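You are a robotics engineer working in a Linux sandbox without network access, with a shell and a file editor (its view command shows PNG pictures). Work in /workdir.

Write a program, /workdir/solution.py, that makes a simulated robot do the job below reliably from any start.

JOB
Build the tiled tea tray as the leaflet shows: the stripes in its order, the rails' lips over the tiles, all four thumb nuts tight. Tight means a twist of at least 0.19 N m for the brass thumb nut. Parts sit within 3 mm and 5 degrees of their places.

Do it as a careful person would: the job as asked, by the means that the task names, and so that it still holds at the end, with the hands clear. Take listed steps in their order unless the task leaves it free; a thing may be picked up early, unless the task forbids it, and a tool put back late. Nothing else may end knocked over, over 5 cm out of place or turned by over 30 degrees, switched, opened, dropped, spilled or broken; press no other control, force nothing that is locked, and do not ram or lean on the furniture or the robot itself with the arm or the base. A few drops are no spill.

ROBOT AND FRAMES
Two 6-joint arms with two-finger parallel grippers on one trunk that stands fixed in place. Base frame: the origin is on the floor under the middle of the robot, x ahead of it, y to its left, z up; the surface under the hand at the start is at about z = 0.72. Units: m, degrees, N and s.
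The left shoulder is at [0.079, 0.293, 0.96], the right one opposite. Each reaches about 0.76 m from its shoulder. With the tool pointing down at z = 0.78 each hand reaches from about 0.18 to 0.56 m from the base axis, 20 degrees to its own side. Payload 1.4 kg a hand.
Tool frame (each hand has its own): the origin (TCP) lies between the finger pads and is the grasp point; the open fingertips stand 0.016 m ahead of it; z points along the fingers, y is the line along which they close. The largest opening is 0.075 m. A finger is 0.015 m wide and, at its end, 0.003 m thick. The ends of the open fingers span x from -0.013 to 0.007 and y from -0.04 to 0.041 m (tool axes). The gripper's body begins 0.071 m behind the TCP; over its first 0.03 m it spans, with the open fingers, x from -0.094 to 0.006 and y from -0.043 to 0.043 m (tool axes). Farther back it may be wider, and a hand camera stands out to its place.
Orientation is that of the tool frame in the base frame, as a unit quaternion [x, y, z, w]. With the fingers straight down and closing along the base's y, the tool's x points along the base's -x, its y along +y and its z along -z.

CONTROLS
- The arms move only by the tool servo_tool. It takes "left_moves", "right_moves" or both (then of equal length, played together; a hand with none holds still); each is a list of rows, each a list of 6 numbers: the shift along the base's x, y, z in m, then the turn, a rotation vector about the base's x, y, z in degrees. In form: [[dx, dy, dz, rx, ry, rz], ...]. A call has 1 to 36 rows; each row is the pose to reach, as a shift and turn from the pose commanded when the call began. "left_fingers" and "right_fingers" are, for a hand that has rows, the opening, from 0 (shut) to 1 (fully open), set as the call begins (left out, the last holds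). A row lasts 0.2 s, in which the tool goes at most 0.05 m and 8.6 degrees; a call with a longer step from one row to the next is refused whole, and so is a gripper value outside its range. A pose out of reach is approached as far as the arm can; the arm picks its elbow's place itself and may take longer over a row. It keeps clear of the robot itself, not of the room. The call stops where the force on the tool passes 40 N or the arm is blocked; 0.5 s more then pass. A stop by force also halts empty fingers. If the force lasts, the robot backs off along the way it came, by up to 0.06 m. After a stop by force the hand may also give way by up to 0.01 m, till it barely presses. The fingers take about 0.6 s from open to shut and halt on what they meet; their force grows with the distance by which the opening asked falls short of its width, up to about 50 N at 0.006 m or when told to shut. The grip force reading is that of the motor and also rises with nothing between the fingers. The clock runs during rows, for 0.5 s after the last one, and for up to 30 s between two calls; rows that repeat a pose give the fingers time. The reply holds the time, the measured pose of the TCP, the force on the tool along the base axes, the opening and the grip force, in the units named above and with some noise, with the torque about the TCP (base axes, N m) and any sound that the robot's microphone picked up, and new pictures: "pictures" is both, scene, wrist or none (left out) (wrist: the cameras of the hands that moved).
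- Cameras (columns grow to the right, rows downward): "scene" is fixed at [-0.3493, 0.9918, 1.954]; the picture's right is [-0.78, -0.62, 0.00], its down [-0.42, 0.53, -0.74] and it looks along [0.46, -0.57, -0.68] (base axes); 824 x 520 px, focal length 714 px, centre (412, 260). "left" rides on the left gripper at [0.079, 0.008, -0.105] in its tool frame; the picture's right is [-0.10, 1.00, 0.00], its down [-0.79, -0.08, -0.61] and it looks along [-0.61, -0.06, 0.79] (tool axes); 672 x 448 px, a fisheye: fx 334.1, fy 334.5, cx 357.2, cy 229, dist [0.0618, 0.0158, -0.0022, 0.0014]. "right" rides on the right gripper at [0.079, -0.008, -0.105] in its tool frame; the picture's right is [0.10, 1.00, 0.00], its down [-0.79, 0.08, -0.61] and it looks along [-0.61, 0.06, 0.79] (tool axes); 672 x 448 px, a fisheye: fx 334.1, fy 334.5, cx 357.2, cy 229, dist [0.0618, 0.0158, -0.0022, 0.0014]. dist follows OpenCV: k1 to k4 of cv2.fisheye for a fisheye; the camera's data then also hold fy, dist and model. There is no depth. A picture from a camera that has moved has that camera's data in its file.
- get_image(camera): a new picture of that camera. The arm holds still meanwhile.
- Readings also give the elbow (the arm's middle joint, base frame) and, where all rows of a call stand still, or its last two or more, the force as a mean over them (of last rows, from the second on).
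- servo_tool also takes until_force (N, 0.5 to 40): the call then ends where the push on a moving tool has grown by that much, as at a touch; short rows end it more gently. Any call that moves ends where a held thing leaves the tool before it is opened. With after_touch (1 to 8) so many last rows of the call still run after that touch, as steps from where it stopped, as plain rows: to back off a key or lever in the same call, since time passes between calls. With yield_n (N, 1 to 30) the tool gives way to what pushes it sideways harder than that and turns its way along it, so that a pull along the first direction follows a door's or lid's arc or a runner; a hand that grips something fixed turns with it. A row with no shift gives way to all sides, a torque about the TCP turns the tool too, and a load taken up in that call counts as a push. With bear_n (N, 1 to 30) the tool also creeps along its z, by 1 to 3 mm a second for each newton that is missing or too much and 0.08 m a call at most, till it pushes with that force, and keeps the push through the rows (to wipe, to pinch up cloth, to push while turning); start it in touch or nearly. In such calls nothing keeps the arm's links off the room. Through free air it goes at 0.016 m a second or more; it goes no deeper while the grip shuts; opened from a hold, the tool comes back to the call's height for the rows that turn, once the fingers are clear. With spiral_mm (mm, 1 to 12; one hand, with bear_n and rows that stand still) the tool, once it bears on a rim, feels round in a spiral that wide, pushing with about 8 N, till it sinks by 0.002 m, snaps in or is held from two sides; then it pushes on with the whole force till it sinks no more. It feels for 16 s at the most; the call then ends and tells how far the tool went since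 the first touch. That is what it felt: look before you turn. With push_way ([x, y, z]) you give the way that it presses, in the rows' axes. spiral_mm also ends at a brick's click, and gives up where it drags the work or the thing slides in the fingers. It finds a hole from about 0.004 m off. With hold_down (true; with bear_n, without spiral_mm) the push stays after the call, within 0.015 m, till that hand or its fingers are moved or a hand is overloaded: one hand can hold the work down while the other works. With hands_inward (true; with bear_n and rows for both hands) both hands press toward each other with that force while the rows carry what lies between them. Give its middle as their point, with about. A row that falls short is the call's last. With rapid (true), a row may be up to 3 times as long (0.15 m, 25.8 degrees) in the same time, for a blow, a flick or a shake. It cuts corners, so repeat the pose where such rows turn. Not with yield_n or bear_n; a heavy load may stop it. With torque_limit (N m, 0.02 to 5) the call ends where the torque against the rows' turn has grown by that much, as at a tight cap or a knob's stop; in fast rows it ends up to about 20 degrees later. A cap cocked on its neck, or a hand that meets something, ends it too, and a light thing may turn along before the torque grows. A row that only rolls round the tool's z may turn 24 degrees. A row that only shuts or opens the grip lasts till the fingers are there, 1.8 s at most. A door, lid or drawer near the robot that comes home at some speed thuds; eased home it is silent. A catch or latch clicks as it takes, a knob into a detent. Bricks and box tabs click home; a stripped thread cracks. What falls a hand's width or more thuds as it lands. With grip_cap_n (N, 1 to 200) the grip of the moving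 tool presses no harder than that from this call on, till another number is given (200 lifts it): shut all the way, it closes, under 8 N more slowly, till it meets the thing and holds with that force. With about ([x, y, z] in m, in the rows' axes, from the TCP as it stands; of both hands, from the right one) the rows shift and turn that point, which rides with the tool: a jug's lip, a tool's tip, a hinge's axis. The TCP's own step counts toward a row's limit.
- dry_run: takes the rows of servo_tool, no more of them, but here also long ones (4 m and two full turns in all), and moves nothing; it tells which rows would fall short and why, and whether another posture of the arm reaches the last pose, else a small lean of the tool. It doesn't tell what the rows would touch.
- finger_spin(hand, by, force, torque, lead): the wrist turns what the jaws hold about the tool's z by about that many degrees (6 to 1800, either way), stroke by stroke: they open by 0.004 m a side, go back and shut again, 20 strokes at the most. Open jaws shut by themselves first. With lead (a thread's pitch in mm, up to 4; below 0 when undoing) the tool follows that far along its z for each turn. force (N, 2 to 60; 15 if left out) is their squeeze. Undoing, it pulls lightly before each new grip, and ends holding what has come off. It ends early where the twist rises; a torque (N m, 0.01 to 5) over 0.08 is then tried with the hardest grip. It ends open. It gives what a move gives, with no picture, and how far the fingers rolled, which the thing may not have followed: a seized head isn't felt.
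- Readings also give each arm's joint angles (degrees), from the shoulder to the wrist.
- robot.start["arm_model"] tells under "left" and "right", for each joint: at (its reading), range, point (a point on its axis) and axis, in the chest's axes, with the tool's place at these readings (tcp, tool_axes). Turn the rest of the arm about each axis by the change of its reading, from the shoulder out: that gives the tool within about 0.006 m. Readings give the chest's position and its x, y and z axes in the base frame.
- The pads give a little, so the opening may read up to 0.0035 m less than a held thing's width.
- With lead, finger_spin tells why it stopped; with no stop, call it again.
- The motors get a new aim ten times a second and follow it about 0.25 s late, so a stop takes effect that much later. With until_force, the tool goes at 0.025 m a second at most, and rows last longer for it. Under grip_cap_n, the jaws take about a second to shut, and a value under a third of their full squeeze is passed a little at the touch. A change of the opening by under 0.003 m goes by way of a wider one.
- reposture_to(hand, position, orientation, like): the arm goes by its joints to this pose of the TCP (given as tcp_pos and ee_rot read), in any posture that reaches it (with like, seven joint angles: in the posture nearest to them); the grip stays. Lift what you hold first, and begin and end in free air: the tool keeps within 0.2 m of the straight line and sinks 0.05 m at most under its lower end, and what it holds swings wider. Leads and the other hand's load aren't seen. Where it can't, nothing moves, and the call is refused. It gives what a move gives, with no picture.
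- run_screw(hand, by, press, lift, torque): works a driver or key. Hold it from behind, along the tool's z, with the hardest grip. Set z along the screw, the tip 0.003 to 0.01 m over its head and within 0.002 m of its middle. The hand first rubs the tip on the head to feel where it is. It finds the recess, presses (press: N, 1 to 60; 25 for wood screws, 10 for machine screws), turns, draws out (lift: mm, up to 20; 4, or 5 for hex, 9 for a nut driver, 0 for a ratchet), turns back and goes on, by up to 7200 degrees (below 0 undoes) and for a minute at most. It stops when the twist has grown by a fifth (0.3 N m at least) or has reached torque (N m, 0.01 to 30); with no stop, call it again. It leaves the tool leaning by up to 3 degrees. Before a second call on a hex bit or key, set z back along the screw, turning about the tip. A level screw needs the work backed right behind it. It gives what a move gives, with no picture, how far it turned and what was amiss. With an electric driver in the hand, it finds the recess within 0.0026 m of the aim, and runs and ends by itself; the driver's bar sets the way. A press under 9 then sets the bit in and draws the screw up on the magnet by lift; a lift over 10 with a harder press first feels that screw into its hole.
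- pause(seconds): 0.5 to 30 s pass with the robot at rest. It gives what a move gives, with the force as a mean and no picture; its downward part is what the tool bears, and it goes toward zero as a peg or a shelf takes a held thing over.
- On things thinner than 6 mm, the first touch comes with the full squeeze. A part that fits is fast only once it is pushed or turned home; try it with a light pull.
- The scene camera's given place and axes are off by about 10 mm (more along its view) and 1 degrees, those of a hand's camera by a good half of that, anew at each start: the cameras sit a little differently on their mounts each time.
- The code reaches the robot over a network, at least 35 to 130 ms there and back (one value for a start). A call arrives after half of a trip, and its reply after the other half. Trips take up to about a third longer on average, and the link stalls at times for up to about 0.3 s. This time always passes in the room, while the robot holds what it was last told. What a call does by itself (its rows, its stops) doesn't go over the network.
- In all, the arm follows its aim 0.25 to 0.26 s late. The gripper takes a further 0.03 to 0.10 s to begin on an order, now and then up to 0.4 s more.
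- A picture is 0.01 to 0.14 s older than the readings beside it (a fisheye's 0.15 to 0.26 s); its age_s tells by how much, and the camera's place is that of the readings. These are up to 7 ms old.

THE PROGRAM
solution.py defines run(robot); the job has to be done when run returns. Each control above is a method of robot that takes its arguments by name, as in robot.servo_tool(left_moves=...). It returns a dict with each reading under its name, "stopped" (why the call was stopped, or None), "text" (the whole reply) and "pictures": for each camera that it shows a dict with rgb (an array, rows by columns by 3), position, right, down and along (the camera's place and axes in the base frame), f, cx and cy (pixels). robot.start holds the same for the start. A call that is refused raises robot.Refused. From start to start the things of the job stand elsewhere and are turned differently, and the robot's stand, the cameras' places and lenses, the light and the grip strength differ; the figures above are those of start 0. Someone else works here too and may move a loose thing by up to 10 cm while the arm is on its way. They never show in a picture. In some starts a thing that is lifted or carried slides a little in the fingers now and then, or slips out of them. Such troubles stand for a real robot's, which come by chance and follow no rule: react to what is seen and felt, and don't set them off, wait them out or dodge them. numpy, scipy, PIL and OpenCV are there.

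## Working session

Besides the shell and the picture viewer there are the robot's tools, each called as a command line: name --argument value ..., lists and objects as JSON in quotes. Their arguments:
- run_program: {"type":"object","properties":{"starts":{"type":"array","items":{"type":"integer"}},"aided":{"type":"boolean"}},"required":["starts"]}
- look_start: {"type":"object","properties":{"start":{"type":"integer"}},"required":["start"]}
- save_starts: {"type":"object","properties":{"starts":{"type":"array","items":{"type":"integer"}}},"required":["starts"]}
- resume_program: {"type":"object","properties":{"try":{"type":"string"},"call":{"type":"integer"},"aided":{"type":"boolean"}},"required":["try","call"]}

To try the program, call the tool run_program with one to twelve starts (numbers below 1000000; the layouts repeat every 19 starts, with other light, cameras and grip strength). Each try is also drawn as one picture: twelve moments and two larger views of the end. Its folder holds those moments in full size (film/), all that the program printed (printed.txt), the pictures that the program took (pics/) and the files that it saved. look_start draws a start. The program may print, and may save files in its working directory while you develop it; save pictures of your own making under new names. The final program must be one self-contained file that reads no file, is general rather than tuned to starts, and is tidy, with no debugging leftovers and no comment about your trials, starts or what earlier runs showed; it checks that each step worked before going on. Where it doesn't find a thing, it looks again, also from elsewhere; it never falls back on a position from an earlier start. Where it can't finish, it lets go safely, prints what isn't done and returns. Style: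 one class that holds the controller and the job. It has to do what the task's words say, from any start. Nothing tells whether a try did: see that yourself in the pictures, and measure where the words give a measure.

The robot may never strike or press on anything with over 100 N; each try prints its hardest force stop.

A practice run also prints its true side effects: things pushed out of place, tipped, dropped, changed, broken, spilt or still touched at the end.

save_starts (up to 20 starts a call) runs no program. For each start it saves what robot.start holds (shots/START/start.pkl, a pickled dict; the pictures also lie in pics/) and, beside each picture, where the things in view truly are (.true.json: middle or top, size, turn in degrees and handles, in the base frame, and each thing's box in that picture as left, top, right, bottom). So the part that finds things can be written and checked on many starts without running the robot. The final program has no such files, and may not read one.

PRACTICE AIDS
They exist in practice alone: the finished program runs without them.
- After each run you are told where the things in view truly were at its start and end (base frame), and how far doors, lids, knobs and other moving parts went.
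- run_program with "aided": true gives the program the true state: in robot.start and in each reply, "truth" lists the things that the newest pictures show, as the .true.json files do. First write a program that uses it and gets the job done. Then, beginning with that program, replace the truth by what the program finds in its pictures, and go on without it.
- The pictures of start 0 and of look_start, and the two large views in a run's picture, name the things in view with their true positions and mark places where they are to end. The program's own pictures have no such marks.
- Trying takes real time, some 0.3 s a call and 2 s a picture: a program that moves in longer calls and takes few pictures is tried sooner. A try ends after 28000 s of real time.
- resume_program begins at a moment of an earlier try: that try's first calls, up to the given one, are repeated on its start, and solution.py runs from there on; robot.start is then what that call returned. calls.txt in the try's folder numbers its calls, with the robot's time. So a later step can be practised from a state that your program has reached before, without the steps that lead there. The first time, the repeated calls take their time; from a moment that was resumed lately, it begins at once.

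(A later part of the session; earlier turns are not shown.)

```bash
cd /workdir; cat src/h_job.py
```

```text
    # ------------------------------------------------------------ finding lost things

    def views_of(self, place, distance, yaws=(-30, 30), at_board=None):
        """Looks at a place from different sides."""
        arm, views = self.nearest_arm(rigid(place)), []
        for yaw in yaws:
            goal = self.viewpoint(arm, place, yaw * DEG, 12 * DEG, distance)
            if goal is not None:
                reply = self.travel(arm, goal, gap=0, rest=3, picture=True)
                views.append(self.look(arm, reply, at_board=at_board))
        return views

    def scan(self, place, guesses):
        """Looks round a place for the missing parts.  A find counts for less where one has proved false."""
        views = self.views_of(place, 0.24, at_board=self.over_board(rigid(place), 0.03))
        for origin, half, height, tipped in ((self.board.pose, (0.21, 0.14), 0.03, False),
                                             (rigid(place), (0.24, 0.24), 0.014, False),
                                             (rigid(place), (0.2, 0.2), 0.028, True)):
            plan = plan_view(views, origin, half, TABLE + height)
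            if plan.seen.mean() > 0.2:
                guesses = guesses + guess_places(plan, self.missing(), self.things(), tipped)
        found = find_parts(views, guesses, self.missing(), self.things(), self.mats) if views else []
        for part in found:
            part.merit -= 0.06 * sum(overlap(part, ghost) > 0.5 for ghost in self.ghosts)
        dbg_save(self, 'scan', views, place)  #dbg
        self.parts += [part for part in found if not doubtful(part)]
        dbg('scan', place * 1000, 'found', *[x for p in found for x in (name_of(p), where(p.pose), p.merit)], 'missing', self.missing())  #dbg
        return found

    def search(self, name, last=None):
        """Looks for a missing part: round its last pose, then all over the table.  A doubtful find
        gets a closer look, and serves only if there is no better."""
        way, doubts, seen = -1 if name[0] == 'tile' else 1, [], []
        leads = [] if last is None else [make_part(*name, last)]
        places = list(apply(self.board.pose, [(side * u, v, 0) for side in (way, -way) for u, v in (
            (0.33, -0.08), (0.1, 0.2), (0.3, 0.2), (0.44, 0.04), (0.28, 0.06), (0.08, -0.07))]))
        while leads or places:
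            guesses = [make_part(*name, lead.pose, lead.tipped) for lead in leads[:1]]
            seen.append(np.r_[leads.pop(0).pose[:2, 3], TABLE] if leads else places.pop(0))
            for part in self.scan(seen[-1], guesses):
                if (part.kind, part.colour) == name:
                    if not doubtful(part):
                        return
                    doubts.append(part)
                    if part.merit > 0.44 and norm(part.pose[:2, 3] - np.array(seen)[:, :2]).min() > 0.04:
                        leads.append(part)
                        part.merit -= 0.04
        if not doubts:
            raise RuntimeError(f'a {name[0]} is not to be found')
        self.parts.append(max(doubts, key=lambda part: part.merit))
        self.parts[-1].sure = True

    def find_again(self, part):
        self.parts = without(self.parts, part)
        self.search((part.kind, part.colour), part.pose)

    def find_board_again(self):
        """Finds the board, with all that lies on it, after it has been moved."""
        arm = self.nearest_arm(self.board.pose)
        views = [self.develop(shot) for shot in self.photograph(arm, [((0, 0), yaw, 10, 0.33) for yaw in (-35, 35)], None)]
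        load = [thing for thing in self.things() if thing is not arm.held and self.over_board(thing.pose)]
        motion = find_moved(views, self.board, load)
        dbg('board again', motion is not None and mmdeg(difference(motion @ self.board.pose, self.board.pose)))  #dbg
        if motion is None:
            raise RuntimeError('the board is not to be found')
        self.shift_board(motion)

    def put_aside(self, arm):
        """Lays the held part on the board within easy reach: on the tiles, or else far from the next ones."""
        part = arm.held
        if part.kind == 'nut' or part.merit < 0.3:
            arm.grip = arm.first_grip
        spots = np.array([spot @ turn for spot in self.staging_spots(part) for turn in symmetries(part)]).reshape(-1, 4, 4)
        tools, places = spots @ inverse(arm.grip), inverse(self.board.pose) @ spots
        room, away = self.room(arm, tools), np.where(places[:, 2, 3] > FLOOR + 0.005, 0.2, places[:, 0, 3])
        best = np.argsort(-np.minimum(room, 10 * DEG) - away + (room < 0))[:min(60, (room > 0).sum())]
        best = best[hand_clear(tools[best], grip_width(part) + 2 * PLAY, self.others())]
        if len(best):
            self.stage(arm, places[best[0]])
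        else:
            self.put_back(arm)

    def put_back(self, arm):
        """Lays the held part down where it was picked up; one that has slipped hangs lower."""
        self.travel(arm, raised(arm.picked_at, 0.015 if self.slipped(arm) else 0.003), rest=3, may_stop=True)
        arm.held = None
        self.withdraw(arm)

    def withdraw(self, arm):
        """Lifts the hand clear, with its load if it still has that fast."""
        if self.slipped(arm):
            self.lost = arm.held
            if arm.gap > 0.003:
                self.put_back(arm)
            arm.held = None
        if not arm.parked:
            arm.fix = np.eye(4)
            self.move(arm, gap=0 if arm.held else arm.gap + 0.008, rest=3, grip_cap_n=200, may_stop=True)
            self.move(arm, self.lifted(arm, self.tool(arm), self.safe_height(arm)), pace=0.3)

    def recover(self):
        """After a mishap: lifts and empties the hands, and finds again what fell or was not in its place."""
        for arm in self.workers:
            self.withdraw(arm)
        lost, self.lost = self.lost, None
        if lost is self.board:
            self.find_board_again()
        for arm in self.workers:
            if arm.held:
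                self.put_aside(arm)
        if lost and lost is not self.board:
            self.ghosts.append(lost)
            self.find_again(lost)

    # ------------------------------------------------------------ the tiles

    def fitted(self, kind):
        return [part for part in self.parts if part.kind == kind and part.place is not None]

    def part_at(self, kind, place):
        """The part that has been fitted at the place, or None."""
        return next((part for part in self.fitted(kind) if norm((part.place - place)[:3, 3]) < MM), None)

    def choose(self, kind, colour):
        """The loose part of that kind that lies on the board, else the surest and nearest to an arm."""
        def best():
            parts = [part for part in self.parts if (part.kind, part.colour) == (kind, colour) and part.place is None]
            return min(parts, default=None, key=lambda part: (
                not self.over_board(part.pose), doubtful(part), self.remoteness(part)))

        if best() is None:
            self.search((kind, colour))
        elif doubtful(best()):
            self.find_again(best())
        return best()

    def inspect(self, parts, spots):
        """Measures parts from two sides of each spot on the board, their heights and tilts too."""
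        views = sum((self.views_of(apply(self.board.pose, spot), 0.2, (-35, 35), True) for spot in spots), [])
        near = [thing for thing in self.things() if self.over_board(thing.pose)]
        for part in parts:
            part.merit = fit_seated(views, part, without(near, part))
        free = [movable(view, freedom_of(1, 1, 1, 0.3, 0.3, 0.3), self.board.pose[:3, 3]) for view in views]
        free += [movable(part, seated_freedom(part)) for part in parts]
        polish(views, near, free, widths=(2, 1.3, 1))
        for part in parts:
            part.merit = clearness(views, part, without(near, part))
            dbg('INSPECT', name_of(part), part.merit, mmdeg(self.miss(part, part.place)))  #dbg
        dbg_save(self, 'inspect', views)  #dbg

    def insert(self, arm, place):
        """No finger fits between two tiles.  So the tile comes down pitched and beside its neighbour,
        slides to its place, and is set against the pocket's far wall; let go, its near end drops in."""
        tile, far = arm.held, -np.sign(inverse(arm.grip)[0, 0])
        crowding = [apply(inverse(self.board.pose) @ other.pose, footprint(other))[:, 0].max()
                    - (place[0, 3] - tile.size[1] / 2) for other in self.fitted('tile')]
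        aside, high = 0.0035 + max([0.0] + crowding), 0.0048

        def pitched(ahead, right=0.0):
            return rigid((right, 0, 0)) @ place @ rigid((far * ahead, 0, 0)) @ dip(inverse(arm.grip))

        def far_end():
            """How far the tile's far lower edge is beyond the pocket's wall, and how high over its floor."""
            x, _, z = apply(inverse(self.board.pose @ place) @ tile.pose, (far * TILE_LENGTH / 2, 0, 0))
            return far * x - TILE_LENGTH / 2 - MM, z

        self.bring(arm, pitched(-0.004, aside), 0.018)
        self.look(arm, self.move(arm, self.offer(arm, pitched(-0.004, aside), high), pace=0.3, rest=3, picture=True), at_board=True)
        for _ in range(3):
            self.line_up(arm, pitched(-0.004), high, (1.5, 0.7, 1.6))
            for _ in range(5):
                if far_end()[1] > 0.0008:
                    self.correct(arm, self.offer(arm, pitched(-0.004), -MM))
                    dbg('down', np.array(far_end()) / MM)  #dbg
            ahead = far * (self.board.pose @ place)[:3, 0] * (0.002 - far_end()[0])
            commands = [rigid(ahead * k / 4) @ arm.command for k in (1, 2, 3, 4, 4)]
            self.look(arm, self.servo(arm, commands, picture=True), firm=True)
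            self.line_up(arm, pitched(0.001), 0.0003, (1.4, 0.9, 1.8), 3)
            dbg('insert', mmdeg(self.miss(tile, pitched(0.001))), np.array(far_end()) / MM)  #dbg
            if far_end()[0] < 0.0014:
                break
        tile.place = place
        self.release(arm, place, 0.003)

    def lay_tile(self, index):
        """Lays a tile in its place, and has a closer look at it unless it plainly lies well."""
        tile = self.part_at('tile', stripe_place(index))
        if tile is None:
            arm, place = self.fetch(('tile', STRIPES[index]), stripe_place(index))
            tile = arm.held
            self.insert(arm, place)
            off, tile.play = self.miss(tile, tile.place), 0.8
            dbg('TILE', index, 'merit', tile.merit, mmdeg(off))  #dbg
            if tile.merit > 0.62 and (np.abs(off[:2]) < (0.002, 0.0016)).all() and tile.pose[2, 2] > 1 - 1e-9:
                return
        self.seat_tiles([tile], [tile.place[:3, 3]])

    def seat_tiles(self, tiles, spots):
        """Sees that the tiles lie flat in the pocket, and pushes down those that ride on an edge."""
        for _ in range(4):
            self.inspect(tiles, spots)
            for tile in tiles:
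                if tile.merit < 0.4 or np.abs(self.miss(tile, tile.place)[:2]).max() > 0.012:
                    self.lost = tile
                    raise RuntimeError('a tile is not in its place')
            riding = [tile for tile in tiles if highest_side(tile)[2] > TABLE + FLOOR + 0.002]
            for tile in without(tiles, *riding):
                tile.pose = flat_pose(*tile.pose[:2, 3], TABLE + FLOOR, yaw_of(tile.pose))
            if not riding:
                return
            for tile in riding:
                foot = highest_side(tile)
                way = unit((tile.pose[:3, 3] - foot) * (1, 1, 0))
                below = ground_height(foot - np.outer((0.002, 0.005, 0.008), way), self.others(tile)).max()
                distance = np.clip(difference(self.board.pose @ tile.place, tile.pose)[:3] @ way, MM, 0.01)
                self.push(tile, foot + TILE_HEIGHT * tile.pose[:3, 2], way, distance + 0.002, below + 0.0025)
                tile.pose = rigid(0.7 * distance * way) @ flat_pose(*tile.pose[:2, 3], TABLE + FLOOR, yaw_of(tile.pose))
        raise RuntimeError('a tile does not lie flat')

    def check_tiles(self):
        tiles = self.fitted('tile')
        self.seat_tiles(tiles, [(-0.07, 0, FLOOR), (0.07, 0, FLOOR)])
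        for tile in tiles:
            tile.play = 0.15

    # ------------------------------------------------------------ the rails, bars and nuts

    def hole_shifts(self, part, place):
        holes = np.outer(HOLES[part.kind], (1, 0, 0))
        return apply(part.pose, holes) - apply(self.board.pose @ place, holes)

    def hole_heights(self, part, place):
        """How high the part's holes are over their seats."""
        return self.hole_shifts(part, place)[:, 2]

    def hole_offsets(self, part, place):
        """How far the part's holes are beside their studs."""
        return norm(self.hole_shifts(part, place)[:, :2])

    def level_over(self, arm, place, height):
        """Holds the part well above its studs, so that it can come straight down on them."""
        self.hold_at(arm, place, height)
        self.line_up(arm, place, height, (2.5, 2.5, 2.5), 3)

    def find_studs(self, arm, place, top, depths):
        """Lets the held part down where its holes most likely meet the studs, till all go over them
        to those depths.  Each miss tells more of where they are.  The studs' tips are top over the seat."""
        part, errors = arm.held, possible_errors(inverse(arm.grip))
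        odds = np.ones(len(errors))
        for _ in range(10):
            options = errors[:300]
            along, across, turn = -options[(chances(part, errors - options[:, None], 0.5 * MM).prod(-1) @ odds).argmax()]
            aim = place @ flat_pose(along, across, 0, turn)
            self.hold_at(arm, aim, top + 0.004)
            if not self.line_up(arm, aim, top + 0.004, (0.7, 0.7, 1.4)) and self.hole_offsets(part, aim).max() > 0.003:
                self.move(arm, raised(self.tool(arm), 0.012), pace=0.2)
                self.level_over(arm, aim, top + 0.014)
                continue
            for depth in depths:
                self.hold_at(arm, aim, top - depth, 0.07)
                over = self.hole_heights(part, place) < top - 0.4 * depth
                dbg('PECK', part.kind, 'aim', np.r_[along / MM, across / MM, turn / DEG], 'at', mmdeg(self.miss(part, place, top)),  #dbg
                    'ends', (self.hole_heights(part, place) - top) / MM, over)  #dbg
                if not over.all():
                    break
            else:
                return aim
            likely = chances(part, errors + self.miss(part, place)[[0, 1, 5]], 0.4 * MM)
            odds *= (0.1 + np.where(over, likely, 1 - likely)).prod(-1)
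        raise RuntimeError(f'the {part.kind} does not go over its studs')

    def thread(self, kind, place):
        """Lowers a rail or a bar over its two studs.  A rail is drawn outward, to pass the tiles' ends."""
        part = self.part_at(kind, place)
        if part is None:
            arm, place = self.fetch((kind, None), place)
            part, top, outward = arm.held, STUD_TOP - place[2, 3], unit(place[:3, 3] * (1, 1, 0))
            self.bring(arm, rigid(-0.025 * outward) @ place, top + 0.014)
            self.level_over(arm, place, top + 0.012)
            aim = rigid(0.003 * outward * (kind == 'rail')) @ self.find_studs(arm, place, top, (0.009, top / 2 + 0.003))
            self.move(arm, self.offer(arm, aim, 0.4 * top), self.offer(arm, aim, 0.003), pace=0.1, rest=2)
            part.place = place
            self.release(arm, place, rise=0.04)
            dbg('THREAD end', part.merit, mmdeg(self.miss(part, place)))  #dbg
        self.inspect([part], apply(part.place, np.outer(HOLES[kind], (0.85, 0, 0))))
        off = self.miss(part, part.place)
        if part.merit < 0.35 or norm(off[:2]) > 0.003 or self.hole_heights(part, part.place).max() > 0.003:
            self.lost = part if part.merit < 0.35 else None
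            part.place = None
            raise RuntimeError(f'the {kind} is not seated')
        part.pose, part.play = flat_pose(*part.pose[:2, 3], TABLE + place[2, 3], yaw_of(part.pose)), 0.3

    def set_nut(self, place):
        """Puts a nut on its stud.  A touch beside the hole first tells just how high the stud's tip is."""
        top = STUD_TOP - place[2, 3]
        arm, place = self.fetch(('nut', None), place, top)
        nut = arm.held
        self.bring(arm, place, top + 0.018)
        beside = place @ rigid(0.0052 * unit(arm.grip[1, :3] * (1, 1, 0)))
        self.hold_at(arm, beside, top + 0.004)
        self.hold_at(arm, beside, top - 0.0045, 0.07)
        felt = self.hole_heights(nut, place)[0]
        dbg('NUT reference', (felt - top) / MM, mmdeg(self.miss(nut, beside, top)))  #dbg
        self.move(arm, self.offer(arm, beside, top + 0.004), pace=0.2)
        self.find_studs(arm, place, np.clip(felt, top - 0.0025, top + 0.0025), (0.008,))
        arm.held, nut.place, nut.play = None, place, 0.6
        nut.pose = raised(self.board.pose @ place, self.hole_heights(nut, place)[0] + top - felt)
        self.move(arm, gap=grip_width(nut) + 2 * PLAY, rest=2)

    def plan_stroke(self, nut):
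        """The arm, and its grips in the order of the turn, for the longest stroke round the nut."""
        plans = []
        for arm, tilt in itertools.product(self.workers, (15, 8, 22, 0, 30, -8, -15, -22, -30)):
            outward = nut.pose[:2, 3] - arm.foot[:2, 3]
            yaws = np.arctan2(outward[1], outward[0]) - yaw_of(nut.pose) + np.linspace(80, -80, 17) * DEG
            grips = np.array([nut_grip(yaw / DEG, tilt) for yaw in yaws])
            tools = self.board.pose @ nut.place @ grips
            good = self.room(arm, tools) > 5 * DEG
            good[good] = hand_clear(tools[good], grip_width(nut) + 0.009, self.others(nut))
            plans.append(Record(arm=arm, grips=grips[longest_run(good)], tilt=tilt))
        plan = max(plans, key=lambda plan: len(plan.grips) - abs(plan.tilt - 14) / 8 + 2 * (not plan.arm.parked))
        dbg('STROKE', plan.arm.side, plan.tilt, len(plan.grips))  #dbg
        return plan.arm, plan.grips

    def make_room(self, place):
        """Slides the tray back a little if the robot's stand keeps the hand from turning round a front stud."""
        nut = self.part_at('nut', place) or make_part('nut')
        rail = min(self.fitted('rail'), key=lambda rail: rail.place[1, 3])
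        for _ in range(4):
            nut.place, nut.pose = place, self.board.pose @ place
            before, distance = self.board.pose, min(SLIDE, MOST_SLIDE - self.slid)
            if place[1, 3] > 0 or distance < 0.006 or len(self.plan_stroke(nut)[1]) > 10:
                return
            edge, way = apply(before, (0, -self.board.size[1] / 2, FRAME_TOP + RAIL_HEIGHT)), before[:3, 1]
            self.shift_board(rigid(way * self.push(rail, edge, way, distance, TABLE + FRAME_TOP + 0.005, 9)))
            self.views_of(self.board.pose[:3, 3], 0.26, (0,), True)
            self.slid += difference(self.board.pose, before)[:3] @ way
            dbg('SLID', self.slid / MM)  #dbg

    def swing(self, arm, nut, goal, gap, **options):
        """Sets the fingers, then takes the hand quickly round the nut to that grip."""
        turn = wrap(yaw_of(nut.pose @ goal) - yaw_of(self.tool(arm)))
        count = int(abs(turn) / (20 * DEG)) + 1
        commands = [self.reading_for(arm, nut.pose @ about(2, turn * (index / count - 1)) @ goal) for index in range(count + 1)]
        return self.servo(arm, [arm.command] * 2 + commands + commands[-1:], gap, rapid=True, **options)

    def gauge_nut(self, arm, nut, reply):
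        """How high the nut on its stud still is over its seat."""
        view = self.look(arm, reply, at_board=True)
        height = self.hole_heights(nut, nut.place)[0]
        nut.merit = clearness([view], nut, [])
        dbg('NUT', nut.merit, mmdeg(self.miss(nut, nut.place))[:3])  #dbg
        nut.pose = raised(self.board.pose @ nut.place, max(height, 0))
        return height

    def twist(self, arm, nut):
        """Turns the hand a step clockwise round the nut.  Returns the torque that it then bears."""
        pivot = self.read_point(arm, nut.pose[:3, 3])
        commands = [nudged(arm.command, np.r_[0, 0, 0, -angle * DEG * UP], pivot) for angle in (3, 6, 6, 6)]
        return self.servo(arm, commands)[f'{arm.side}_moment'][2]

    def twist_tight(self, arm, nut, grips):
        """Turns the nut step by step with a firm grip.  Tells whether it takes enough torque: once
        with the whole margin, or steadily with half of it while the fingers slip."""
        start = nut.pose @ grips[max(len(grips) // 2 - 4, 0)]
        self.move(arm, start, rest=2)
        self.correct(arm, start)
        idle, spare = np.clip(self.twist(arm, nut), 0.03, 0.12), [-TIGHT]
        self.move(arm, gap=0, grip_cap_n=40, rest=4)
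        while len(spare) < min(11, 1.6 * len(grips) - 1) and spare[-1] < TWIST_MARGIN:
            spare.append(self.twist(arm, nut) - idle - TIGHT)
        dbg('TWIST idle', idle, np.array(spare[1:]) * 100 + 19)  #dbg
        self.move(arm, gap=grip_width(nut) + 0.008, grip_cap_n=200, rest=3)
        return spare[-1] >= TWIST_MARGIN or min(spare[-4:]) > TWIST_MARGIN / 2

    def run_down(self, arm, nut, grips):
        """Spins the nut with a light grip till it resists or sinks no more, then twists it tight."""
        heights, resists = [], False
        for _ in range(MOST_STROKES):
            reply = self.swing(arm, nut, grips[0], grip_width(nut) + 0.008, picture=True)
            heights.append(self.gauge_nut(arm, nut, reply))
            stalled = len(heights) > 4 and np.mean(heights[-5:-3]) - np.mean(heights[-2:]) < 0.0003
            if (resists or stalled) and heights[-1] < 0.003:
                resists = False
                if self.twist_tight(arm, nut, grips):
                    return
                heights = heights[-1:]
            else:
                goal = raised(grips[-1], -0.0015 * (len(heights) < 4 and heights[-1] > 0.003))
                resists = self.swing(arm, nut, goal, 0.018, grip_cap_n=16, torque_limit=0.1, may_stop=True)['stopped']
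        raise RuntimeError('a nut does not get tight')

    def screw(self, place):
        """Sets a nut on its stud and turns it tight."""
        self.make_room(place)
        if self.part_at('nut', place) is None:
            self.set_nut(place)
        nut = self.part_at('nut', place)
        arm, grips = self.plan_stroke(nut)
        if len(grips) < 3:
            raise RuntimeError('the nut is out of reach')
        middle = grips[len(grips) // 2]
        reply = self.travel(arm, raised(nut.pose @ middle, 0.016), gap=grip_width(nut) + 2 * PLAY, rest=3, picture=True)
        self.gauge_nut(arm, nut, reply)
        if nut.merit < 0.3:
            self.lost = nut
            raise RuntimeError('a nut has left its stud')
        self.move(arm, nut.pose @ middle, pace=0.3)
        self.run_down(arm, nut, grips)
        self.gauge_nut(arm, nut, self.move(arm, raised(self.tool(arm), HOVER), pace=0.4, rest=3, picture=True))
        nut.play = 0.3

    # ------------------------------------------------------------ the job

    def steps(self):
        """The leaflet's steps: what each one is, and the method and arguments that do it."""
        steps = [('the survey of the kit', self.survey)]
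        steps += [(f'tile {index + 1}', self.lay_tile, index) for index in range(len(STRIPES))]
        steps += [('the check of the tiles', self.check_tiles)]
        steps += [(f'the {name} rail', self.thread, 'rail', flat_pose(0, v * STUD_V, FRAME_TOP, np.pi * (v > 0)))
                  for name, v in (('front', -1), ('back', 1))]
        steps += [(f'the {name} bar', self.thread, 'bar', flat_pose(u * STUD_U, 0, FRAME_TOP + RAIL_HEIGHT, np.pi / 2))
                  for name, u in (('left', -1), ('right', 1))]
        seats = [flat_pose(u, v, FRAME_TOP + RAIL_HEIGHT + BAR_HEIGHT, 0) for u, v in STUDS]
        return steps + [(f'nut {index + 1}', self.screw, seat) for index, seat in enumerate(seats)]

    def persist(self, step, *arguments):
        """Does a step, and again after each mishap, up to a limit.  Returns the last mishap if all fail."""
        mishap = None
        for _ in range(ATTEMPTS):
            try:
                if mishap:
                    self.recover()
                step(*arguments)
                return None
            except (RuntimeError, self.robot.Refused) as error:
                dbg('TROUBLE', error)  #dbg
                mishap = error
        return mishap

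    def retire(self, arm):
        """Lays down what the hand still holds, and takes it out of the way."""
        self.withdraw(arm)
        if arm.held:
            self.put_back(arm)
        self.park(arm)

    def build(self):
        """Does the job, or as much of it as can be done, and ends with the hands empty and clear."""
        steps = self.steps()
        for index, (_, *step) in enumerate(steps):
            dbg('STEP', index, _)  #dbg
            dbg_save(self, 'step%d' % index)  #dbg
            mishap = self.persist(*step)
            if mishap:
                print(f'Gave up, as {mishap}.  Not done:', ', '.join(name for name, *_ in steps[index:]))
                break
        else:
            print('The tray is built.')
        for arm in self.workers:
            self.lost = None
            if self.persist(self.retire, arm):
                print(f'The {arm.side} hand could not be taken out of the way.')


def run(robot):
    TrayBuilder(robot).build()
```

```bash
cd /workdir; cat src/f_controller.py; ls runs/020_start141 runs/020_start141/st | head -60; ls runs/020_start141/pics | head
```

```text
ATTEMPTS, MOST_STROKES = 10, 36
SLIDE, MOST_SLIDE = 0.017, 0.04  # how far the tray is slid at a time, and in all
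MOST_PUSH, STIFFNESS = 28, 2000  # N, and N/m of an arm up and down
TIGHT, TWIST_MARGIN = 0.19, 0.11  # N m; the margin is for the joints' friction in the reading


class TrayBuilder:
    """The controller of both arms, and the job.  A step that goes wrong raises RuntimeError."""

    def __init__(self, robot):
        self.robot, self.arms, self.workers = robot, {}, []
        self.board, self.parts, self.mats, self.clutter = None, [], [], []
        self.lost = None  # what is to be found again
        self.ghosts = []  # parts as they were wrongly thought to lie
        self.snags = []  # where the fingers have met something unseen
        self.slid = 0.0  # how far the tray has been slid back
        for side, way in zip(SIDES, (1, -1)):
            picture = robot.start['pictures'][side]
            arm = Record(side=side, way=way, foot=rigid((0.06, 0.3 * way, robot.start['chest position'][2])),
                         errors=np.zeros(len(ARM_ERRORS)), fix=np.eye(4), sure_fix=np.eye(4),
                         wood=wood_colour(picture), held=None, grip=None, parked=False)
            self.take_readings(arm, robot.start)
            arm.command, arm.mount = arm.read, inverse(arm.read) @ camera_pose(picture)
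            self.arms[side] = arm

    # ------------------------------------------------------------ moving

    def take_readings(self, arm, reply):
        arm.read = quaternion_pose(reply[f'{arm.side}_tcp_pos'], reply[f'{arm.side}_ee_rot'])
        arm.gap, arm.force = reply[f'{arm.side}_finger_gap'], np.array(reply[f'{arm.side}_force'])

    def tool(self, arm):
        """Where the tool truly is."""
        return arm.fix @ true_tool(arm.foot, arm.errors, arm.read)

    def reading_for(self, arm, tool):
        return arm.foot @ forward(joints_for(arm.foot, arm.errors, inverse(arm.fix) @ tool)[0])

    def read_point(self, arm, point):
        """Where a point near the tool is, in the terms of the arm's readings."""
        return apply(arm.read @ inverse(self.tool(arm)), point)

    def postures(self, arm, tools):
        """The joints for these tool poses, as read and as they act: an arm whose wrist is truly
        pitched inward reaches less far, as if its elbow were straighter."""
        read, true = joints_for(arm.foot, arm.errors, tools)
        true[..., 2] -= np.clip(3 * (arm.errors[3] - DEG), 0, 9 * DEG)
        return read, true

    def room(self, arm, tools):
        """How far, as an angle, the arm stays from its limits at these tool poses."""
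        read, true = self.postures(arm, tools)
        return np.min([joint_room(read), joint_room(true), (stand_room(arm.foot, arm.foot @ forward(read)) - 0.003) / 0.07], 0)

    def stretch(self, arm, tools):
        """By how much the elbow is straighter than is easy at these tool poses."""
        return np.maximum(ELBOW_EASY - np.minimum(*self.postures(arm, tools))[..., 2], 0)

    def servo(self, arm, commands, gap=None, picture=False, may_stop=False, **options):
        """Plays commanded poses, in as many calls as they need."""
        if gap is not None:
            options[f'{arm.side}_fingers'] = float(np.clip(gap / 0.075, 0, 1))
        while commands:
            steps = [difference(pose, arm.command) for pose in commands[:36]]
            count = next((i for i, step in enumerate(steps) if norm(step[3:]) > 172 * DEG), len(steps))
            options[f'{arm.side}_moves'] = [(step / np.repeat([1, DEG], 3)).tolist() for step in steps[:count]]
            if picture and count == len(commands):
                options['pictures'] = 'wrist'
            reply = self.robot.servo_tool(**options)
            self.take_readings(arm, reply)
            arm.command, commands = commands[count - 1], commands[count:]
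            lag = difference(arm.read, arm.command)
            if reply['stopped'] or 'out of reach' in reply['text'] and (norm(lag[:3]) > 0.012 or norm(lag[3:]) > 4 * DEG):
                arm.command = arm.read
            if arm.held:
                arm.held.pose = self.tool(arm) @ arm.grip
            dbg_servo(self, arm, reply)  #dbg
            if self.slipped(arm) and not may_stop:
                raise RuntimeError(f'the {arm.held.kind} has slipped')
            if reply['stopped']:
                if may_stop:
                    break
                raise RuntimeError(f'the {arm.side} hand was stopped')
        return reply

    def slipped(self, arm):
        """Whether the held part has fallen, or hangs by a mere edge or by its handle."""
        return arm.held and arm.gap < grip_width(arm.held) - 0.006

    def move(self, arm, *goals, pace=1.0, rest=1, **options):
        """Takes the tool through true poses, resting so many rows at the last, and wherever it must settle."""
        commands, to_foot = [arm.command], inverse(arm.foot)
        before = self.stretch(arm, true_tool(arm.foot, arm.errors, arm.command))
        for goal in goals:
            if self.room(arm, inverse(arm.fix) @ goal) < -6 * DEG:
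                raise RuntimeError(f'a place is out of the {arm.side} hand\'s reach')
            rows = path_between(to_foot @ commands[-1], to_foot @ self.reading_for(arm, goal), pace)
            stretch = self.stretch(arm, inverse(arm.fix) @ goal)
            settling, before = int(np.clip(2 * (stretch - before), 0, stretch) / DEG), stretch
            commands += [arm.foot @ row for row in rows + rows[-1:] * (1 + settling)]
        arm.parked = arm.parked and not goals
        commands = commands[1:-1] + commands[-1:] * rest
        return self.servo(arm, commands, **options)

    def correct(self, arm, goal, **options):
        """Adds to the command most of what the tool still lacks of the goal, against the joints' friction."""
        step = 0.8 * difference(goal, self.tool(arm))
        step /= max(1, norm(step[:3]) / 0.02, norm(step[3:]) / (4 * DEG))
        return self.servo(arm, [nudged(arm.command, step)] * 2, **options)

    def safe_height(self, arm):
        """The height of the TCP at which the hand and its load pass over everything."""
        tops = [apply(thing.pose, thing.boxes[:, 1])[:, 2].max() for thing in self.things() if thing is not arm.held]
        return max(tops, default=TABLE + 0.1) + TIP + (0.028 if arm.held else 0.02)

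    def lifted(self, arm, pose, height):
        """The pose raised to that height, and drawn in so far that the arm is no more stretched than before."""
        allowed = self.stretch(arm, inverse(arm.fix) @ pose) + 2 * DEG
        pose = raised(pose, max(height - pose[2, 3], 0))
        inward = unit(np.r_[arm.foot[:2, 3] - pose[:2, 3], 0])
        options = np.array([rigid(inward * distance) @ pose for distance in np.arange(0, 0.15, 0.001)])
        tools = inverse(arm.fix) @ options
        return options[np.argmax((self.room(arm, tools) > -2 * DEG) & (self.stretch(arm, tools) < allowed))]

    def travel(self, arm, goal, **options):
        """Goes up, across and down to the goal, with the other arm out of the way.  An unusual lag
        there is allowed for from then on."""
        for other in self.arms.values():
            if other is not arm:
                self.park(other)
        here, height = self.tool(arm), self.safe_height(arm)
        if norm(difference(goal, here)[:2]) > 0.08:
            arm.fix = np.eye(4)
            here = self.tool(arm)
        above = self.lifted(arm, goal, height + self.stretch(arm, goal) * MM / DEG)
        reply = self.move(arm, self.lifted(arm, here, height), above, goal, **options)
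        lag, usual = difference(arm.read, arm.command), np.repeat([1.5 * MM, 0.4 * DEG], 3)
        arm.command = nudged(arm.command, 0.8 * (lag - np.clip(lag, -usual, usual)))
        return reply

    def park(self, arm):
        if not arm.parked:
            azimuth, height = arm.way * 42 * DEG, TABLE + 0.23
            place = arm.foot[:3, 3] + 0.27 * about(2, azimuth)[:3, 0]
            here = self.tool(arm)
            self.move(arm, self.lifted(arm, here, self.safe_height(arm)),
                      tool_pose((*(arm.foot[:2, 3] + (0.27, 0)), height), 0, 10 * DEG),
                      tool_pose((*place[:2], height), azimuth, 10 * DEG))
            arm.parked = True

    def distance(self, arm, pose):
        return norm(pose[:2, 3] - arm.foot[:2, 3])

    def nearest_arm(self, pose):
        return min(self.workers, key=lambda arm: self.distance(arm, pose))

    def remoteness(self, part):
        return self.distance(self.nearest_arm(part.pose), part.pose)

    def things(self):
        return [self.board, *self.parts] if self.board else []

    # ------------------------------------------------------------ surveying

    def viewpoint(self, arm, target, yaw, tilt, distance):
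        """A tool pose from which the camera sees the target, turned by yaw from the arm's heading."""
        outward = unit(np.r_[target[:2] - arm.foot[:2, 3], 0])
        for back in np.r_[np.arange(0, 0.3, 0.01), -np.arange(0, 0.3, 0.01)]:
            pose = tool_pose((0, 0, 0), np.arctan2(outward[1], outward[0]) + yaw, tilt)
            sight = pose[:3, :3] @ (-np.sin(17 * DEG), 0, np.cos(17 * DEG))
            pose[:3, 3] = target - distance * sight - pose[:3, :3] @ arm.mount[:3, 3] - back * outward
            pose[2, 3] = max(pose[2, 3], self.safe_height(arm) + 0.02)
            margin = 3 * DEG if arm.errors.any() else 9 * DEG
            if (self.room(arm, pose) > margin and self.postures(arm, pose)[1][2] > ELBOW_EASY + margin
                    and self.distance(arm, pose) > 0.17):
                return pose
        return None

    def view_of(self, arm, reply):
        tool = self.tool(arm)
        view = make_view(reply['pictures'][arm.side], tool @ arm.mount, arm.wood)
        mask_hand(view, tool, arm.gap)
        return view

    def sight_board(self):
        """Finds the board roughly: in the first pictures, else in new ones from other places."""
        pictures = self.robot.start['pictures']
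        views = [make_view(pictures['scene'], camera_pose(pictures['scene']), wood_colour(pictures['scene']))]
        views += [self.view_of(arm, self.robot.start) for arm in self.arms.values()]
        for side, y in (('right', -0.1), ('left', 0.1), ('right', -0.4), ('left', 0.4), (None, None)):
            pose = find_board(views, flat_pose(0.42, 0, 0, 0), (0.33, 0.75))
            if pose is not None:
                self.board = make_part('board', pose=pose)
                return
            if side:
                arm = self.arms[side]
                goal = self.viewpoint(arm, np.array([0.42, y, TABLE]), 0, 10 * DEG, 0.34)
                views = [self.view_of(arm, self.travel(arm, goal, rest=3, picture=True))]
        raise RuntimeError('the board is not to be seen')

    def photograph(self, arm, targets, gap):
        """Pictures of (place on the board's plane, yaw, tilt, distance), each with its readings."""
        shots = []
        for place, yaw, tilt, distance in targets:
            goal = self.viewpoint(arm, apply(self.board.pose, (*place, 0)), yaw * DEG, tilt * DEG, distance)
            if goal is not None:
                reply = self.travel(arm, goal, rest=3, gap=gap, picture=True)
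                shots.append(Record(arm=arm, read=arm.read, gap=arm.gap, weight=None,
                                    picture=reply['pictures'][arm.side]))
        return shots

    def develop(self, shot):
        arm = shot.arm
        tool = true_tool(arm.foot, arm.errors, shot.read)
        view = make_view(shot.picture, tool @ arm.mount, arm.wood)
        mask_hand(view, tool, shot.gap)
        return view

    def calibrate(self, arm, sightings):
        """Measures where the arm's camera sits and how its readings err, on pictures of the board."""
        shots = self.photograph(arm, [((0, 0), arm.way * yaw, tilt, distance) for yaw, tilt, distance in (
            (0, 10, 0.34), (50, 15, 0.31), (90, 8, 0.28), (20, 32, 0.31), (-10, 3, 0.25), (-45, 12, 0.29),
            (-85, 25, 0.29))], 0.075)
        arm.wood = np.median([wood_colour(shot.picture) for shot in shots], 0)
        mean = dict(shots[0].picture, rgb=np.mean([shot.picture['rgb'] for shot in shots], 0, np.float32))
        arm.mount, share = fit_mount(make_view(mean, arm.mount, arm.wood), np.mean([shot.gap for shot in shots]))
        dbg('mount', arm.side, share)  #dbg
        for spread in (1.0, 0.3, 1.5):
            self.sight(shots, sightings, spread)
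        return sum(shot.weight is not None for shot in shots) >= 4 and share > 0.5

    def sight(self, shots, sightings, spread):
        """Adds those shots to the sightings in which the board can be made out."""
        for shot in shots:
            if shot.weight is None:
                view = self.develop(shot)
                weight, clear = lock_on_board(view, self.board, spread * freedom_of(25, 25, 25, 4, 4, 4))
                dbg('lock', shot.arm.side, clear)  #dbg
                if clear > 0.6:
                    shot.on_board, shot.weight = inverse(self.board.pose) @ view.pose, weight
                    sightings.append(shot)
                    self.fit_errors(sightings)

    def fit_errors(self, sightings):
        """Fits both arms' errors and the board's place to the cameras' poses as seen on the board."""
        size, origin = len(ARM_ERRORS), self.board.pose
        scatter = np.diag(np.repeat([0.6 * MM, 0.15 * DEG], 3) ** 2)

        def board_at(x):
            return nudged(origin, np.r_[x[-3:-1], 0, 0, 0, x[-1]])

        def misfit(x, shot):
            errors = x[:size] if shot.arm.side == 'left' else x[size:-3]
            return difference(board_at(x) @ shot.on_board, true_tool(shot.arm.foot, errors, shot.read) @ shot.arm.mount)

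        x = np.r_[self.arms['left'].errors, self.arms['right'].errors, 0, 0, 0]
        spread = np.r_[ARM_ERRORS, ARM_ERRORS, 0.05, 0.05, 0.2]
        for shot in sightings:
            if len(sightings) < 4 or not hasattr(shot, 'slopes'):
                base = misfit(x, shot)
                shot.slopes = np.array([base - misfit(x + step, shot) for step in 1e-5 * np.eye(len(x))]).T / 1e-5
        for _ in range(3):
            information, pull = np.diag(spread ** -2), -x / spread ** 2
            for shot in sightings:
                weight, off = np.linalg.inv(np.linalg.inv(shot.weight) + scatter), misfit(x, shot)
                weight /= np.sqrt(1 + off @ weight @ off / 25)
                information += shot.slopes.T @ weight @ shot.slopes
                pull += shot.slopes.T @ weight @ off
            x = x + np.linalg.solve(information, pull)
        self.arms['left'].errors, self.arms['right'].errors, self.board.pose = x[:size], x[size:-3], board_at(x)
        dbg_fit(np.array([misfit(x, shot) for shot in sightings]))  #dbg

    def survey(self):
        """Calibrates the arms on the board, then finds the mats and the kit's parts around it."""
        self.sight_board()
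        self.workers = [arm for arm in self.arms.values() if self.distance(arm, self.board.pose) < 0.68]
        sightings, shots = [], []
        for arm in reversed(self.workers):
            if not self.calibrate(arm, sightings) and not self.calibrate(arm, sightings):
                raise RuntimeError(f'the {arm.side} camera does not make out the board')
            for side in (-arm.way,) if len(self.workers) > 1 else (1, -1):
                shots += self.photograph(arm, [((side * u, v), side * yaw, 12, 0.29) for u, v, yaw in (
                    (0.10, 0.22, -25), (0.30, 0.20, 30), (0.40, 0.08, -30), (0.36, -0.06, 20), (0.27, -0.08, -20),
                    (0.22, -0.02, 50))], 0)
        dbg_save(self, 'shots', sightings, shots)  #dbg
        self.take_stock(sightings, shots)

    def take_stock(self, sightings, shots):
        """Finds the mats and the parts in the survey's pictures.  The first finds serve to align the
        views, doubtful parts are then found anew, and the calibration is refined."""
        board, everything = self.board, sightings + shots
        self.sight(shots, sightings, 0.3)
        views = [self.develop(shot) for shot in everything]
        for shot, view in zip(everything, views):
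            if shot.weight is not None:
                view.pose = board.pose @ shot.on_board
        for index in range(3):
            plan = plan_view(views, board.pose @ rigid((0, 0.11, 0)), (0.64, 0.31))
            self.mats = find_mats(plan)
            for part in self.parts:
                part.merit = clearness(best_views(views, part.pose[:3, 3]), part, [])
            self.parts = [part for part in self.parts if part.merit > 0.68]
            guesses = guess_places(plan, self.missing(), self.things())
            self.parts += find_parts(views, guesses, self.missing(), self.things(), self.mats)
            if index < 2:
                weights = align_views(views, board, self.parts)
            dbg('stock', len(self.parts), 'missing', self.missing())  #dbg
        self.clutter, to_board = find_clutter(plan, board, self.things() + self.mats), inverse(board.pose)
        for shot, view, weight in zip(everything, views, weights):
            shot.on_board, shot.weight = to_board @ view.pose, weight
        self.fit_errors(everything)
        for thing in self.parts + self.mats + self.clutter:
            thing.pose = board.pose @ to_board @ thing.pose
        for part in self.parts:
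            settle_part(part, self.others(part))
            part.merit *= not leans(part)
        return views, plan  #dbg

    def missing(self):
        names = list(KIT)
        for part in self.parts:
            names.remove((part.kind, part.colour))
        return names
runs/020_start141:
calls.txt
film.png
log.txt
looks.pkl
printed.txt
solution.py
st

runs/020_start141/st:
0000_step0.pkl
0028_shots.pkl
0028_step1.pkl
0043_step2.pkl
0056_step3.pkl
0071_step4.pkl
0085_step5.pkl
0103_step6.pkl
0121_step7.pkl
0134_step8.pkl
0148_step9.pkl
0166_step10.pkl
0193_step11.pkl
0206_step12.pkl
0231_step13.pkl
0235_inspect.pkl
0235_step14.pkl
0263_inspect.pkl
0263_step15.pkl
0295_inspect.pkl
0295_step16.pkl
0325_inspect.pkl
0325_step17.pkl
0348_inspect.pkl
0348_step18.pkl
0410_step19.pkl
0429_scan.pkl
0434_scan.pkl
0437_scan.pkl
0440_scan.pkl
0443_scan.pkl
0445_scan.pkl
0447_scan.pkl
0450_scan.pkl
0452_scan.pkl
0457_scan.pkl
0460_scan.pkl
0463_scan.pkl
0466_scan.pkl
0468_scan.pkl
0470_scan.pkl
0473_scan.pkl
0475_scan.pkl
0480_scan.pkl
0483_scan.pkl
0486_scan.pkl
0489_scan.pkl
0491_scan.pkl
0493_scan.pkl
0496_scan.pklls: cannot access 'runs/020_start141/pics': No such file or directory
```

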